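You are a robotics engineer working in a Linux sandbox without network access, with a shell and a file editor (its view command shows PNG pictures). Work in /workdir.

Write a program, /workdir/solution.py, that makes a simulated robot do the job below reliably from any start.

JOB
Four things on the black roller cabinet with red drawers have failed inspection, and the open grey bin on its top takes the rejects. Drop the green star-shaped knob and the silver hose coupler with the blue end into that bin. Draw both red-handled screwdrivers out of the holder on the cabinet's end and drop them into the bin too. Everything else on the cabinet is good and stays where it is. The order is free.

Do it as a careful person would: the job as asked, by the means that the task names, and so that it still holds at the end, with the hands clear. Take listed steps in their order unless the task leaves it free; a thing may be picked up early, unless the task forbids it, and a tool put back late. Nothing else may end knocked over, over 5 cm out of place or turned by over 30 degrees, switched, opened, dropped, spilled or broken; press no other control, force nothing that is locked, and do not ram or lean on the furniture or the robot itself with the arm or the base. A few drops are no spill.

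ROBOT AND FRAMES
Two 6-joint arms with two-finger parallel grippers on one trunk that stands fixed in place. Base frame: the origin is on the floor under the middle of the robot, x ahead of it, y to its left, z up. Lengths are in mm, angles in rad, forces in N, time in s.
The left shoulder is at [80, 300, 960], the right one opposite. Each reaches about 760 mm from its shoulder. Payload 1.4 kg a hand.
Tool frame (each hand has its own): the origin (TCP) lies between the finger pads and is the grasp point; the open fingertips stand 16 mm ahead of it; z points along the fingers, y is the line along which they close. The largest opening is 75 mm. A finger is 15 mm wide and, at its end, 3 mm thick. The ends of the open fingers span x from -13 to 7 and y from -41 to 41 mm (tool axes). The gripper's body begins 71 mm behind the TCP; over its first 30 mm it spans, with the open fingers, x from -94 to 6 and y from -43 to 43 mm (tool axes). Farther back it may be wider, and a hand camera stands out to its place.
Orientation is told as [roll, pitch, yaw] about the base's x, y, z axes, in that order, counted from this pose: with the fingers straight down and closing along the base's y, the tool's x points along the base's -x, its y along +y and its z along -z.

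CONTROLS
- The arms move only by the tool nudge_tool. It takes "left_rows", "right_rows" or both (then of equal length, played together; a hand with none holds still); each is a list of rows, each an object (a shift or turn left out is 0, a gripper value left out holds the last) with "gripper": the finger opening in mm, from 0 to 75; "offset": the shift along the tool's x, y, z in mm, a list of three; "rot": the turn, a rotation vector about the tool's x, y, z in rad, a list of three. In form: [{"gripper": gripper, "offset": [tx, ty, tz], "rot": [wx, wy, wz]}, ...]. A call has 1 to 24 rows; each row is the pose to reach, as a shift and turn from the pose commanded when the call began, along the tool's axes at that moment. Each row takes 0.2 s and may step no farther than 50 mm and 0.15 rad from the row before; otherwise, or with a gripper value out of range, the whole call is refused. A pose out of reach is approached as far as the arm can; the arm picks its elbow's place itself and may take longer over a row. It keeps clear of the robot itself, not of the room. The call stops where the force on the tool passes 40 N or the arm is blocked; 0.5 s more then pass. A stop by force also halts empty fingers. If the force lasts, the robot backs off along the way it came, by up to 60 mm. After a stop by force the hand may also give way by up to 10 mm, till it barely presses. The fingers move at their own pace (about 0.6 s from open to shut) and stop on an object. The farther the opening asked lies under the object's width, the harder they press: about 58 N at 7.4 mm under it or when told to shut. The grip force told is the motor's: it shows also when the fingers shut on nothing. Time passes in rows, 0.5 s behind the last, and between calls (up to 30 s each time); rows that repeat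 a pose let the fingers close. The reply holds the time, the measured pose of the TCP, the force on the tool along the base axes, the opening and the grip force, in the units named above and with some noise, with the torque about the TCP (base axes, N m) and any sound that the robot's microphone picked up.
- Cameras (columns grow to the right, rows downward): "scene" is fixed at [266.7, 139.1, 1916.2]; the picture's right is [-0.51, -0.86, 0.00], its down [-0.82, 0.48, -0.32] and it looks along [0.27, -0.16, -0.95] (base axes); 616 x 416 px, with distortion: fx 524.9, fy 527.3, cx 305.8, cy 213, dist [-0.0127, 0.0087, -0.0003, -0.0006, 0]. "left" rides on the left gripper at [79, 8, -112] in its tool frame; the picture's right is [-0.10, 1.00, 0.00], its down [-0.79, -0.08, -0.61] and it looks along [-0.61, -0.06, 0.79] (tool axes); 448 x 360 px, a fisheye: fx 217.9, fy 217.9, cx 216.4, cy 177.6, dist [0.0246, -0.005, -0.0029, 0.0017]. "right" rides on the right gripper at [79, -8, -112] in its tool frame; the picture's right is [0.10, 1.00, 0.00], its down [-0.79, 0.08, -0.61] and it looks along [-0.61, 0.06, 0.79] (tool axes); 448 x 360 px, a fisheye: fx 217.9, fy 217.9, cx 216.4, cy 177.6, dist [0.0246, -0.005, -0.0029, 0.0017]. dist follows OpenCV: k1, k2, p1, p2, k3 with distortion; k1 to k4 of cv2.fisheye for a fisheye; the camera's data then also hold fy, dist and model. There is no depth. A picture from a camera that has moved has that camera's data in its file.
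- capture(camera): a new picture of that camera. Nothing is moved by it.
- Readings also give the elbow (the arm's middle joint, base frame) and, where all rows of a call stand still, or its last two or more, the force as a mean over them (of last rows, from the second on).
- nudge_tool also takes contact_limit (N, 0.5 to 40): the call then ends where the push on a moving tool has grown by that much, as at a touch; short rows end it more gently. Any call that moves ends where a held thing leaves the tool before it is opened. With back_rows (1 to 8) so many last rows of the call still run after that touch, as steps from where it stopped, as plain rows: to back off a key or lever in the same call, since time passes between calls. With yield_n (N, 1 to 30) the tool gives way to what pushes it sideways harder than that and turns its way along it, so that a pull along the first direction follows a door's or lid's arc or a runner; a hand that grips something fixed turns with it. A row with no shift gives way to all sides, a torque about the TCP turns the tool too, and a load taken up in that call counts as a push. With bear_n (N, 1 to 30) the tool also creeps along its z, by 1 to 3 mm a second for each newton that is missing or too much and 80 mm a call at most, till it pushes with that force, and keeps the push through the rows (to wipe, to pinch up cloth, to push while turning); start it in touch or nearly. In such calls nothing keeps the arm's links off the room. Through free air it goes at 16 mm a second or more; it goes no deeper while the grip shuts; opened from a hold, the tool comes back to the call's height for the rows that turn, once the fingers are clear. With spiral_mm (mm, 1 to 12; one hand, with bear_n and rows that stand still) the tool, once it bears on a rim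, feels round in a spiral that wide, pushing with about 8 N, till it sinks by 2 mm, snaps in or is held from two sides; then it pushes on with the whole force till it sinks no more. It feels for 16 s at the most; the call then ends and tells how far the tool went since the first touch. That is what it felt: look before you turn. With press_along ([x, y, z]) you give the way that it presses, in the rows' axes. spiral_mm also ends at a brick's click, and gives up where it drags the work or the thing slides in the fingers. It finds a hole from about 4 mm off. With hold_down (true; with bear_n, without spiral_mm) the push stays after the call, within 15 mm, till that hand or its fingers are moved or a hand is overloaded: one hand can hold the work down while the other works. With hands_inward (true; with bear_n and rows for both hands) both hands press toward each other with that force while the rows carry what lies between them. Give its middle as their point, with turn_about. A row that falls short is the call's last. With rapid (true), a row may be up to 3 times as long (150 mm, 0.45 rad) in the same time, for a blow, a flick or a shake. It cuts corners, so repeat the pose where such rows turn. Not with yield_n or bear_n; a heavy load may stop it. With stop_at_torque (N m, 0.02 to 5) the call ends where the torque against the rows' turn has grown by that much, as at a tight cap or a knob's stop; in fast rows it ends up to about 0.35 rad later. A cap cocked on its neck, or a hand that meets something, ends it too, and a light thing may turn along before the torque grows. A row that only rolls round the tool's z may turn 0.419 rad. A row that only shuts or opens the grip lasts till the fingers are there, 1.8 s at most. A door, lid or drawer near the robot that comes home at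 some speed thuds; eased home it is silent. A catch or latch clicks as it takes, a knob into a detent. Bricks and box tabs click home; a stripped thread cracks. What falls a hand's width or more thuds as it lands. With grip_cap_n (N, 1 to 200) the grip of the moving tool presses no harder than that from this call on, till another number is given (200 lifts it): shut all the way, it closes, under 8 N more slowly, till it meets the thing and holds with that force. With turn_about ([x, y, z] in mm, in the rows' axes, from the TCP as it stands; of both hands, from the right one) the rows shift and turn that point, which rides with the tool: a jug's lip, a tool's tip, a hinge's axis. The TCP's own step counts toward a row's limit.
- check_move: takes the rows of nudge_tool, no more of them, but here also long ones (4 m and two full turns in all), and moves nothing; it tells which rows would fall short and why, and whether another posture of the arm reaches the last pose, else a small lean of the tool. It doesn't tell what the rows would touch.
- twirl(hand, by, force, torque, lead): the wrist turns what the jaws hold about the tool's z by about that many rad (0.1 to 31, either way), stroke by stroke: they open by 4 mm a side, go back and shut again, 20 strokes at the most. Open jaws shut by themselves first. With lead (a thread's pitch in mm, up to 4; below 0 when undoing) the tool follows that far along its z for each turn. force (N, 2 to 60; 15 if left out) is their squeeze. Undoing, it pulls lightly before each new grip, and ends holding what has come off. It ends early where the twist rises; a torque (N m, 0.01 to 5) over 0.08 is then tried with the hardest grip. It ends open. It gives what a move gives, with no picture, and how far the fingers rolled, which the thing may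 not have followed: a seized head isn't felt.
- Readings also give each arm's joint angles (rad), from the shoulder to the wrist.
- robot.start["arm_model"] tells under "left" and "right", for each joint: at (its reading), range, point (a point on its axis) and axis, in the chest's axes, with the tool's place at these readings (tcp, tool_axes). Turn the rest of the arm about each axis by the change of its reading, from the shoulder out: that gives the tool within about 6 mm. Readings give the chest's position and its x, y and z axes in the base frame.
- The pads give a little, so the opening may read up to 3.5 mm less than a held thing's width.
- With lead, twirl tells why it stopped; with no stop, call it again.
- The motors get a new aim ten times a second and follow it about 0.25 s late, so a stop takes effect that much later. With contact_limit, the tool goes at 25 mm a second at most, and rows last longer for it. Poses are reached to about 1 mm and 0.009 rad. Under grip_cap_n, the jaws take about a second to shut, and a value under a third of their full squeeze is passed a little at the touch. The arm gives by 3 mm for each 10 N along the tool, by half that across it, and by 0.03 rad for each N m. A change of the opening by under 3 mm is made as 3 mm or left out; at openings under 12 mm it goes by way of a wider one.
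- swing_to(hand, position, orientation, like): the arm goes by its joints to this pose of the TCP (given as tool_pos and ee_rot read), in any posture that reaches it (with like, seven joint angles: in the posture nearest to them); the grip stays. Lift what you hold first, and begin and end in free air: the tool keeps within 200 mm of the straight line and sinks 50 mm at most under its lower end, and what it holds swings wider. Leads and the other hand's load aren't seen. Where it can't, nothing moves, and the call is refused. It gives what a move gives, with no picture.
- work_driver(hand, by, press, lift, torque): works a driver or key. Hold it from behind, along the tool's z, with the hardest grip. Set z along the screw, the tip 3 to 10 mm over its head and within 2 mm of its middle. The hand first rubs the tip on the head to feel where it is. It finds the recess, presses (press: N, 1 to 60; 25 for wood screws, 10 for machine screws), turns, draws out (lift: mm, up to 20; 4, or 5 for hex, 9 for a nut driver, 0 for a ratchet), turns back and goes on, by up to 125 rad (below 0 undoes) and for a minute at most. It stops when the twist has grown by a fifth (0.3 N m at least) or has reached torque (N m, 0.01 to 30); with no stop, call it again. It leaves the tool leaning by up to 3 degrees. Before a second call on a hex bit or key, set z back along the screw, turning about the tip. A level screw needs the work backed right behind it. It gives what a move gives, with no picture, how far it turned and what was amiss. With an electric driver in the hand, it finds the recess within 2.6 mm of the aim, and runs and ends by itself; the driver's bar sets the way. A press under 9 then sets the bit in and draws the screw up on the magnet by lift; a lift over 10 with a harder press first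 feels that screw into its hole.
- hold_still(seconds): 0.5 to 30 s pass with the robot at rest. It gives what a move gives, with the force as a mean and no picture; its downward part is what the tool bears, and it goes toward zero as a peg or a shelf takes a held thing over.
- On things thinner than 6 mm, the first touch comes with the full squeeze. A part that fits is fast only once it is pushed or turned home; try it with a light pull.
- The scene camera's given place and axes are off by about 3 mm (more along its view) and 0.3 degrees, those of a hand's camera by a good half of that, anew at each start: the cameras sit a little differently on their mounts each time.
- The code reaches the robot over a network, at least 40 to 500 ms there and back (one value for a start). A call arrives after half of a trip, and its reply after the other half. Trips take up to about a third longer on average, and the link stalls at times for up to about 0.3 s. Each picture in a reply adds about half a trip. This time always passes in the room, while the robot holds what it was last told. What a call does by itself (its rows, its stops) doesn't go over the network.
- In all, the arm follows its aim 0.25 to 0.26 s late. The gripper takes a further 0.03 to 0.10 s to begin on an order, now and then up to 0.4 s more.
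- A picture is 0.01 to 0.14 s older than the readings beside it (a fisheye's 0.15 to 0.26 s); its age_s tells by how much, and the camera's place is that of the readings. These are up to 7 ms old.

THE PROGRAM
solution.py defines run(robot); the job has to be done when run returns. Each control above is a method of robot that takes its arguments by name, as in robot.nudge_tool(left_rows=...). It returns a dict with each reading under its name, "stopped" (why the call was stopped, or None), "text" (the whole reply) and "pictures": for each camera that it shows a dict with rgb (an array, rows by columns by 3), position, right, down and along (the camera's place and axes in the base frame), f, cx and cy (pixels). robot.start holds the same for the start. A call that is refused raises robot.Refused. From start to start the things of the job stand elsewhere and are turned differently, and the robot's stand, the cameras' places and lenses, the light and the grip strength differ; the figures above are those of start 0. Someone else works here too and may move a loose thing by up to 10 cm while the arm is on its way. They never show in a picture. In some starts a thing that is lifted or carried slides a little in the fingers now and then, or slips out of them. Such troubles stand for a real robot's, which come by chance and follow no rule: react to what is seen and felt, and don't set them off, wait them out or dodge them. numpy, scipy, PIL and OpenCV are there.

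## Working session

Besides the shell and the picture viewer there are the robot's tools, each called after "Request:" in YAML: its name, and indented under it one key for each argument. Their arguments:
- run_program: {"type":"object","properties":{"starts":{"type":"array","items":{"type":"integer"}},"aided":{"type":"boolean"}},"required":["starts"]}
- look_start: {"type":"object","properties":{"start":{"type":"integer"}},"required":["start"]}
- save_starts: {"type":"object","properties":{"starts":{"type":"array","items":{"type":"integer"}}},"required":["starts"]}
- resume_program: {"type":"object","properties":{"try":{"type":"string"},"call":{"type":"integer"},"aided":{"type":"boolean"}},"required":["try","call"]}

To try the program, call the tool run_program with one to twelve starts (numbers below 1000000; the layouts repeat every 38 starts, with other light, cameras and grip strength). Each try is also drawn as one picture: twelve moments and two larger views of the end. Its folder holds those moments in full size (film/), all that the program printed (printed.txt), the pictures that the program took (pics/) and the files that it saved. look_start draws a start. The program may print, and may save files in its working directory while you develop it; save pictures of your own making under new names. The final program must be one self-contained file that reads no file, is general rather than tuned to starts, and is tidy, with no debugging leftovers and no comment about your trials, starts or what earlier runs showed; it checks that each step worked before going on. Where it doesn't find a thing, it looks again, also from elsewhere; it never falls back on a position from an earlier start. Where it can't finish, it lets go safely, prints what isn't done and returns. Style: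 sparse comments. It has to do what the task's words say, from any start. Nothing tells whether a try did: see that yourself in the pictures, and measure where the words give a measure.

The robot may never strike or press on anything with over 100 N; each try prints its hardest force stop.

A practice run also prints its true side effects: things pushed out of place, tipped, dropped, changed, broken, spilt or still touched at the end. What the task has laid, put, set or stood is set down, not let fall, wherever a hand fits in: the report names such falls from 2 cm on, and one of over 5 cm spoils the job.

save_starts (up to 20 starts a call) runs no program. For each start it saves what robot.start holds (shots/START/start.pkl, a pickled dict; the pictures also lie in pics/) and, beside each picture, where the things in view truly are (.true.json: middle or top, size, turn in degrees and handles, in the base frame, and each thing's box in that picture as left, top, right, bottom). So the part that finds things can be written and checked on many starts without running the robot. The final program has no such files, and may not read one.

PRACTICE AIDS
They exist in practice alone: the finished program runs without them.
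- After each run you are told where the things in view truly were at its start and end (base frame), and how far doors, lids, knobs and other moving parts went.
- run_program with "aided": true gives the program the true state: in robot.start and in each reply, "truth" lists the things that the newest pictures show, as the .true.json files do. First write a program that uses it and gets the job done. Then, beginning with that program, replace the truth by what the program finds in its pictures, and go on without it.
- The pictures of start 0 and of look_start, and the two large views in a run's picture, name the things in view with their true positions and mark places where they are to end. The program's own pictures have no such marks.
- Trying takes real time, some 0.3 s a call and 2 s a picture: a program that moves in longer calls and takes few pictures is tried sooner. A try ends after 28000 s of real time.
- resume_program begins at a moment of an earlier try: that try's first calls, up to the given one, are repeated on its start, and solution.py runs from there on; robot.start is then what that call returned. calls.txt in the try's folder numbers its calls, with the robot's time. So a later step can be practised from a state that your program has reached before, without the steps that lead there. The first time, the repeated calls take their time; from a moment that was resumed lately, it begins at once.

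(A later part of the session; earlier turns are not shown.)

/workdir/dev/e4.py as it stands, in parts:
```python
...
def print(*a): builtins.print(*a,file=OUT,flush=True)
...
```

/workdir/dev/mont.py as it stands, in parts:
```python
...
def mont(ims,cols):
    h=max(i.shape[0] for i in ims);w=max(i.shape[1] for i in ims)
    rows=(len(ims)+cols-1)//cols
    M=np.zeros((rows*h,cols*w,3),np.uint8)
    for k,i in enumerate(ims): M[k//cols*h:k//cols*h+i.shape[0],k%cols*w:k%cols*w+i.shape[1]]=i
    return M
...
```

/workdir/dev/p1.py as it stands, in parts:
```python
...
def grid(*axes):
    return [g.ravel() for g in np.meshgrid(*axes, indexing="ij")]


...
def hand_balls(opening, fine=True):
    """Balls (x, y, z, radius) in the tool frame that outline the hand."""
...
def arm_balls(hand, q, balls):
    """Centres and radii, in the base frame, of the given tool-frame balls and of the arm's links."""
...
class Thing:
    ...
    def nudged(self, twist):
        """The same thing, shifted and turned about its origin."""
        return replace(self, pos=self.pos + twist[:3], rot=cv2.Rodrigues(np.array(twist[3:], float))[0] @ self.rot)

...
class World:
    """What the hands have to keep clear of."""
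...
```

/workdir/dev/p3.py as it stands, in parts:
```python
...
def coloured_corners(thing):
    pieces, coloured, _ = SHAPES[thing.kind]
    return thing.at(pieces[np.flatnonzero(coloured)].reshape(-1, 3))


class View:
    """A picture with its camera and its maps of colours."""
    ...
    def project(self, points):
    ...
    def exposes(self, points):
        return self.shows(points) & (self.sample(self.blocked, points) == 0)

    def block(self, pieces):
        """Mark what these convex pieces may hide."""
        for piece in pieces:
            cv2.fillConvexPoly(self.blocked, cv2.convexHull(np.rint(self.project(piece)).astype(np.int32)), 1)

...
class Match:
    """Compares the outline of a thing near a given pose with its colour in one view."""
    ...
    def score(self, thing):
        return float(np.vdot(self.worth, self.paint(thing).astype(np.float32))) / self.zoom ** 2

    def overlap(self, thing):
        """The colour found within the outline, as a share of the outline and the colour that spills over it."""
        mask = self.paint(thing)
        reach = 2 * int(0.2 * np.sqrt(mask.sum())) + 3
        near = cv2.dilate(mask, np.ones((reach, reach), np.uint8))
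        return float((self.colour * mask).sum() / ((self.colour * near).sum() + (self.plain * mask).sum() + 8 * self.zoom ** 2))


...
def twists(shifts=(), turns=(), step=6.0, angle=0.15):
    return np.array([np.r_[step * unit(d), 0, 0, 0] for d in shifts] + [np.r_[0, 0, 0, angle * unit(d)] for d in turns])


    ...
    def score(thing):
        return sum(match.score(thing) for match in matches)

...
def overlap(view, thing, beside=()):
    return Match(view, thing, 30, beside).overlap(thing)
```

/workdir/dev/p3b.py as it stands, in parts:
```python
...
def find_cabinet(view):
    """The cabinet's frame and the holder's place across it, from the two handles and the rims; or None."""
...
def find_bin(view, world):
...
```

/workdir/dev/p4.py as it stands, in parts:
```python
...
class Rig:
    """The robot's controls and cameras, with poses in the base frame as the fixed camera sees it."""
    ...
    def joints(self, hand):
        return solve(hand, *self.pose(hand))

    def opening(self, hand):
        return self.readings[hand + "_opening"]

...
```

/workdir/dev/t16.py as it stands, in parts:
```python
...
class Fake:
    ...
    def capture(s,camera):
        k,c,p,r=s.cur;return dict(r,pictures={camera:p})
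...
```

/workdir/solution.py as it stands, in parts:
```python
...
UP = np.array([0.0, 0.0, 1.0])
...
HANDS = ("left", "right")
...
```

View /workdir/view/a.png

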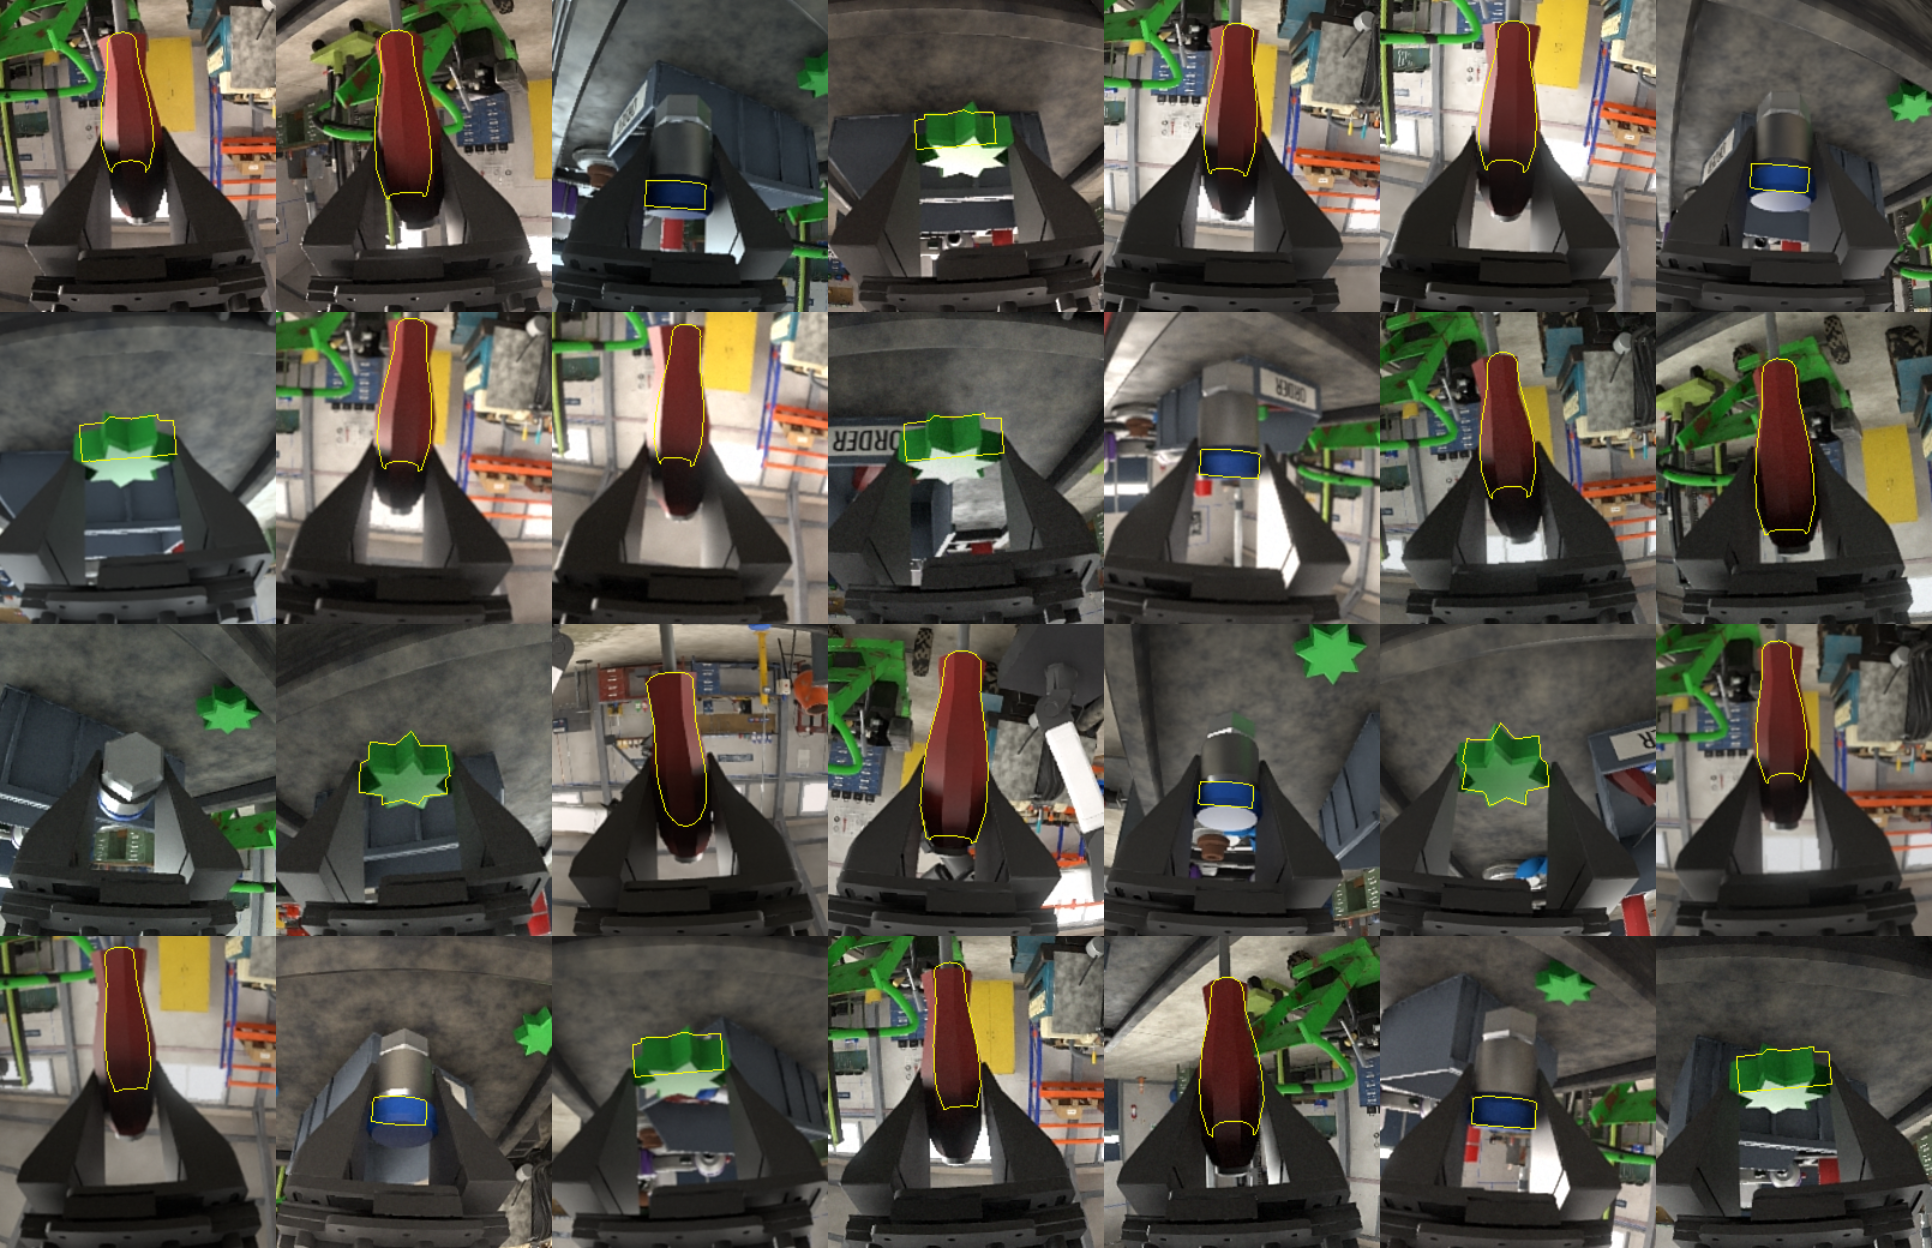

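```bash
cd /workdir/dev && cat > t21.py <<'EOF'
from t16 import *
ims=[];rng=np.random.default_rng(0)
CUBE=np.stack(grid(*[(-1,1)]*3),-1)
for f in sorted(glob.glob('../runs/00[56]*/log.pkl')):
    L=pickle.load(open(f,'rb'));fake=Fake(L);rig=Rig(fake);print(f[8:20])
    v=View(L[0][2]);c,hy=find_cabinet(v);W=World(c,None,hy);W.bin=find_bin(v,W)
    for i,e in enumerate(L):
        k,c,p,r=e
        if c!='scene' or i<3 or not(L[i-1][1]!='scene' and L[i-2][1]!='scene' and L[i-2][0]==k-2): continue
        fake.cur=e;v=rig.capture('scene')
        for h in HANDS:
            C,R=arm_balls(h,rig.joints(h),hand_balls(rig.opening(h),False));v.block(C[:,None]+(0.8*R+10)[:,None,None]*CUBE)
        out=[]
        for d in (0,20,20,40,40):
            a=rng.uniform(0,7);b=W.bin.nudged(np.r_[d*np.cos(a),d*np.sin(a),0,0,0,0])
            ft,sc=fit([v],[b],lambda _:twists(LEVEL,[UP],angle=.08),margin=60);m=Match(v,b,60)
            mv=np.linalg.norm(coloured_corners(ft)-coloured_corners(b),axis=1).max()
            out.append(f'{d}: mv{mv:3.0f} g{(sc-m.score(b)):4.0f} o{overlap(v,b):.2f}')
        print(' ',k,f'vis{v.exposes(coloured_corners(W.bin)).mean():.2f}',' | '.join(out))
        im=p['rgb'][:,:,::-1].copy();im[v.blocked>0]=im[v.blocked>0]*[.6,.6,1];u,w=v.project(W.bin.pos+950*UP);ims.append(cv2.getRectSubPix(im,(260,220),(float(u),float(w))))
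cv2.imwrite('../view/a.png',mont(ims,7))
EOF
python3 t21.py
```

```text
005_start0/l
  31 vis0.80 0: mv  3 g   5 o0.90 | 20: mv 21 g1410 o0.73 | 20: mv 22 g1231 o0.74 | 40: mv 42 g2645 o0.58 | 40: mv 42 g2382 o0.61
  59 vis0.83 0: mv  3 g  28 o0.86 | 20: mv 22 g1022 o0.72 | 20: mv 23 g1408 o0.68 | 40: mv 41 g1654 o0.65 | 40: mv 41 g2571 o0.57
  85 vis0.28 0: mv  3 g  20 o0.83 | 20: mv 21 g1008 o0.53 | 20: mv 22 g 977 o0.54 | 40: mv 42 g1813 o0.38 | 40: mv 44 g2346 o0.29
  111 vis0.78 0: mv  2 g  16 o0.76 | 20: mv 22 g1373 o0.59 | 20: mv 21 g1021 o0.64 | 40: mv 39 g2503 o0.48 | 40: mv 41 g2716 o0.46
  140 vis0.22 0: mv  2 g  17 o0.76 | 20: mv 20 g 470 o0.61 | 20: mv 21 g1181 o0.46 | 40: mv 41 g2438 o0.23 | 40: mv 41 g2374 o0.23
006_start16/
  30 vis0.33 0: mv  6 g  42 o0.87 | 20: mv 25 g 589 o0.68 | 20: mv 25 g 569 o0.69 | 40: mv 39 g1422 o0.49 | 40: mv 39 g1470 o0.47
  55 vis0.07 0: mv  5 g  32 o0.86 | 20: mv 19 g 389 o0.52 | 20: mv 26 g 436 o0.49 | 40: mv 39 g 707 o0.20 | 40: mv 37 g 309 o0.60
  83 vis0.09 0: mv  2 g   6 o0.53 | 20: mv 21 g 183 o0.43 | 20: mv 18 g 308 o0.37 | 40: mv 49 g 205 o0.36 | 40: mv 55 g 165 o0.04
  111 vis0.40 0: mv  1 g   8 o0.66 | 20: mv 21 g1209 o0.43 | 20: mv 22 g 810 o0.50 | 40: mv 40 g2277 o0.23 | 40: mv 42 g2443 o0.23
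006_start21/
  27 vis0.44 0: mv  2 g  13 o0.85 | 20: mv 19 g 986 o0.70 | 20: mv 22 g 956 o0.68 | 40: mv 41 g1958 o0.54 | 40: mv 42 g1296 o0.61
  52 vis0.36 0: mv  3 g  29 o0.81 | 20: mv 19 g 813 o0.66 | 20: mv 21 g 588 o0.66 | 40: mv 39 g1538 o0.51 | 40: mv 39 g1642 o0.51
  83 vis0.78 0: mv  3 g  65 o0.75 | 20: mv 22 g1797 o0.57 | 20: mv 21 g 601 o0.68 | 40: mv 39 g3124 o0.46 | 40: mv 39 g3107 o0.46
  112 vis0.70 0: mv  4 g  61 o0.80 | 20: mv 18 g1498 o0.64 | 20: mv 19 g1523 o0.62 | 40: mv 43 g3266 o0.46 | 40: mv 39 g2041 o0.59
  137 vis0.48 0: mv  4 g  48 o0.53 | 20: mv 21 g 870 o0.39 | 20: mv 20 g 858 o0.38 | 40: mv 44 g1325 o0.34 | 40: mv 40 g1825 o0.28
006_start27/
  28 vis0.30 0: mv  4 g   2 o0.85 | 20: mv 23 g 509 o0.63 | 20: mv 22 g 613 o0.60 | 40: mv 43 g1045 o0.46 | 40: mv 41 g1114 o0.44
  57 vis0.28 0: mv  6 g  11 o0.83 | 20: mv 22 g 443 o0.57 | 20: mv 24 g 278 o0.63 | 40: mv 43 g 682 o0.45 | 40: mv 38 g 768 o0.41
  103 vis0.70 0: mv  2 g   7 o0.69 | 20: mv 20 g 632 o0.54 | 20: mv 21 g 587 o0.55 | 40: mv 42 g1283 o0.40 | 40: mv 39 g1346 o0.41
  131 vis0.23 0: mv  5 g  10 o0.72 | 20: mv 25 g 543 o0.43 | 20: mv 23 g 632 o0.39 | 40: mv 41 g1184 o0.19 | 40: mv 45 g1085 o0.27
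006_start4/l
  27 vis0.48 0: mv  3 g  39 o0.86 | 20: mv 22 g 834 o0.71 | 20: mv 22 g 524 o0.75 | 40: mv 43 g1782 o0.57 | 40: mv 42 g1884 o0.57
  53 vis0.42 0: mv  3 g  47 o0.76 | 20: mv 21 g 917 o0.59 | 20: mv 22 g 710 o0.62 | 40: mv 43 g1354 o0.51 | 40: mv 43 g2008 o0.43
  79 vis0.46 0: mv  3 g  19 o0.79 | 20: mv 22 g 902 o0.63 | 20: mv 23 g1307 o0.58 | 40: mv 42 g1074 o0.60 | 40: mv 41 g2108 o0.48
  104 vis0.25 0: mv  3 g  30 o0.86 | 20: mv 18 g 987 o0.57 | 20: mv 22 g 535 o0.66 | 40: mv 42 g1044 o0.53 | 40: mv 43 g1767 o0.35
006_start5/l
  28 vis0.31 0: mv  2 g  13 o0.87 | 20: mv 22 g 398 o0.72 | 20: mv 20 g 715 o0.62 | 40: mv 42 g 668 o0.63 | 40: mv 41 g1545 o0.44
  58 vis0.29 0: mv  3 g  56 o0.77 | 20: mv 22 g 559 o0.57 | 20: mv 22 g 734 o0.51 | 40: mv 40 g1143 o0.41 | 40: mv 42 g1147 o0.40
  87 vis0.06 0: mv  3 g  26 o0.72 | 20: mv 26 g 283 o0.28 | 20: mv 23 g 225 o0.37 | 40: mv 39 g 310 o0.25 | 40: mv 42 g1039 o0.01
  112 vis0.35 0: mv  3 g  85 o0.66 | 20: mv 19 g 312 o0.59 | 20: mv 43 g 440 o0.53 | 40: mv 54 g 904 o0.42 | 40: mv 65 g1091 o0.35
  140 vis0.41 0: mv  3 g  87 o0.69 | 20: mv 20 g 931 o0.47 | 20: mv 18 g 527 o0.55 | 40: mv 39 g1963 o0.30 | 40: mv 60 g1153 o0.32
006_start9/l
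  27 vis0.44 0: mv  3 g  39 o0.85 | 20: mv 24 g 823 o0.67 | 20: mv 21 g 805 o0.71 | 40: mv 43 g1142 o0.61 | 40: mv 39 g1606 o0.58
  55 vis0.93 0: mv  3 g  41 o0.83 | 20: mv 23 g1526 o0.68 | 20: mv 23 g1451 o0.68 | 40: mv 39 g2961 o0.56 | 40: mv 39 g3205 o0.55
  88 vis0.80 0: mv  2 g   8 o0.71 | 20: mv 21 g 756 o0.63 | 20: mv 22 g1213 o0.58 | 40: mv 41 g2888 o0.44 | 40: mv 41 g2617 o0.46
  116 vis0.67 0: mv  4 g  53 o0.78 | 20: mv 19 g1365 o0.62 | 20: mv 21 g 538 o0.69 | 40: mv 44 g2745 o0.45 | 40: mv 38 g2903 o0.44
```

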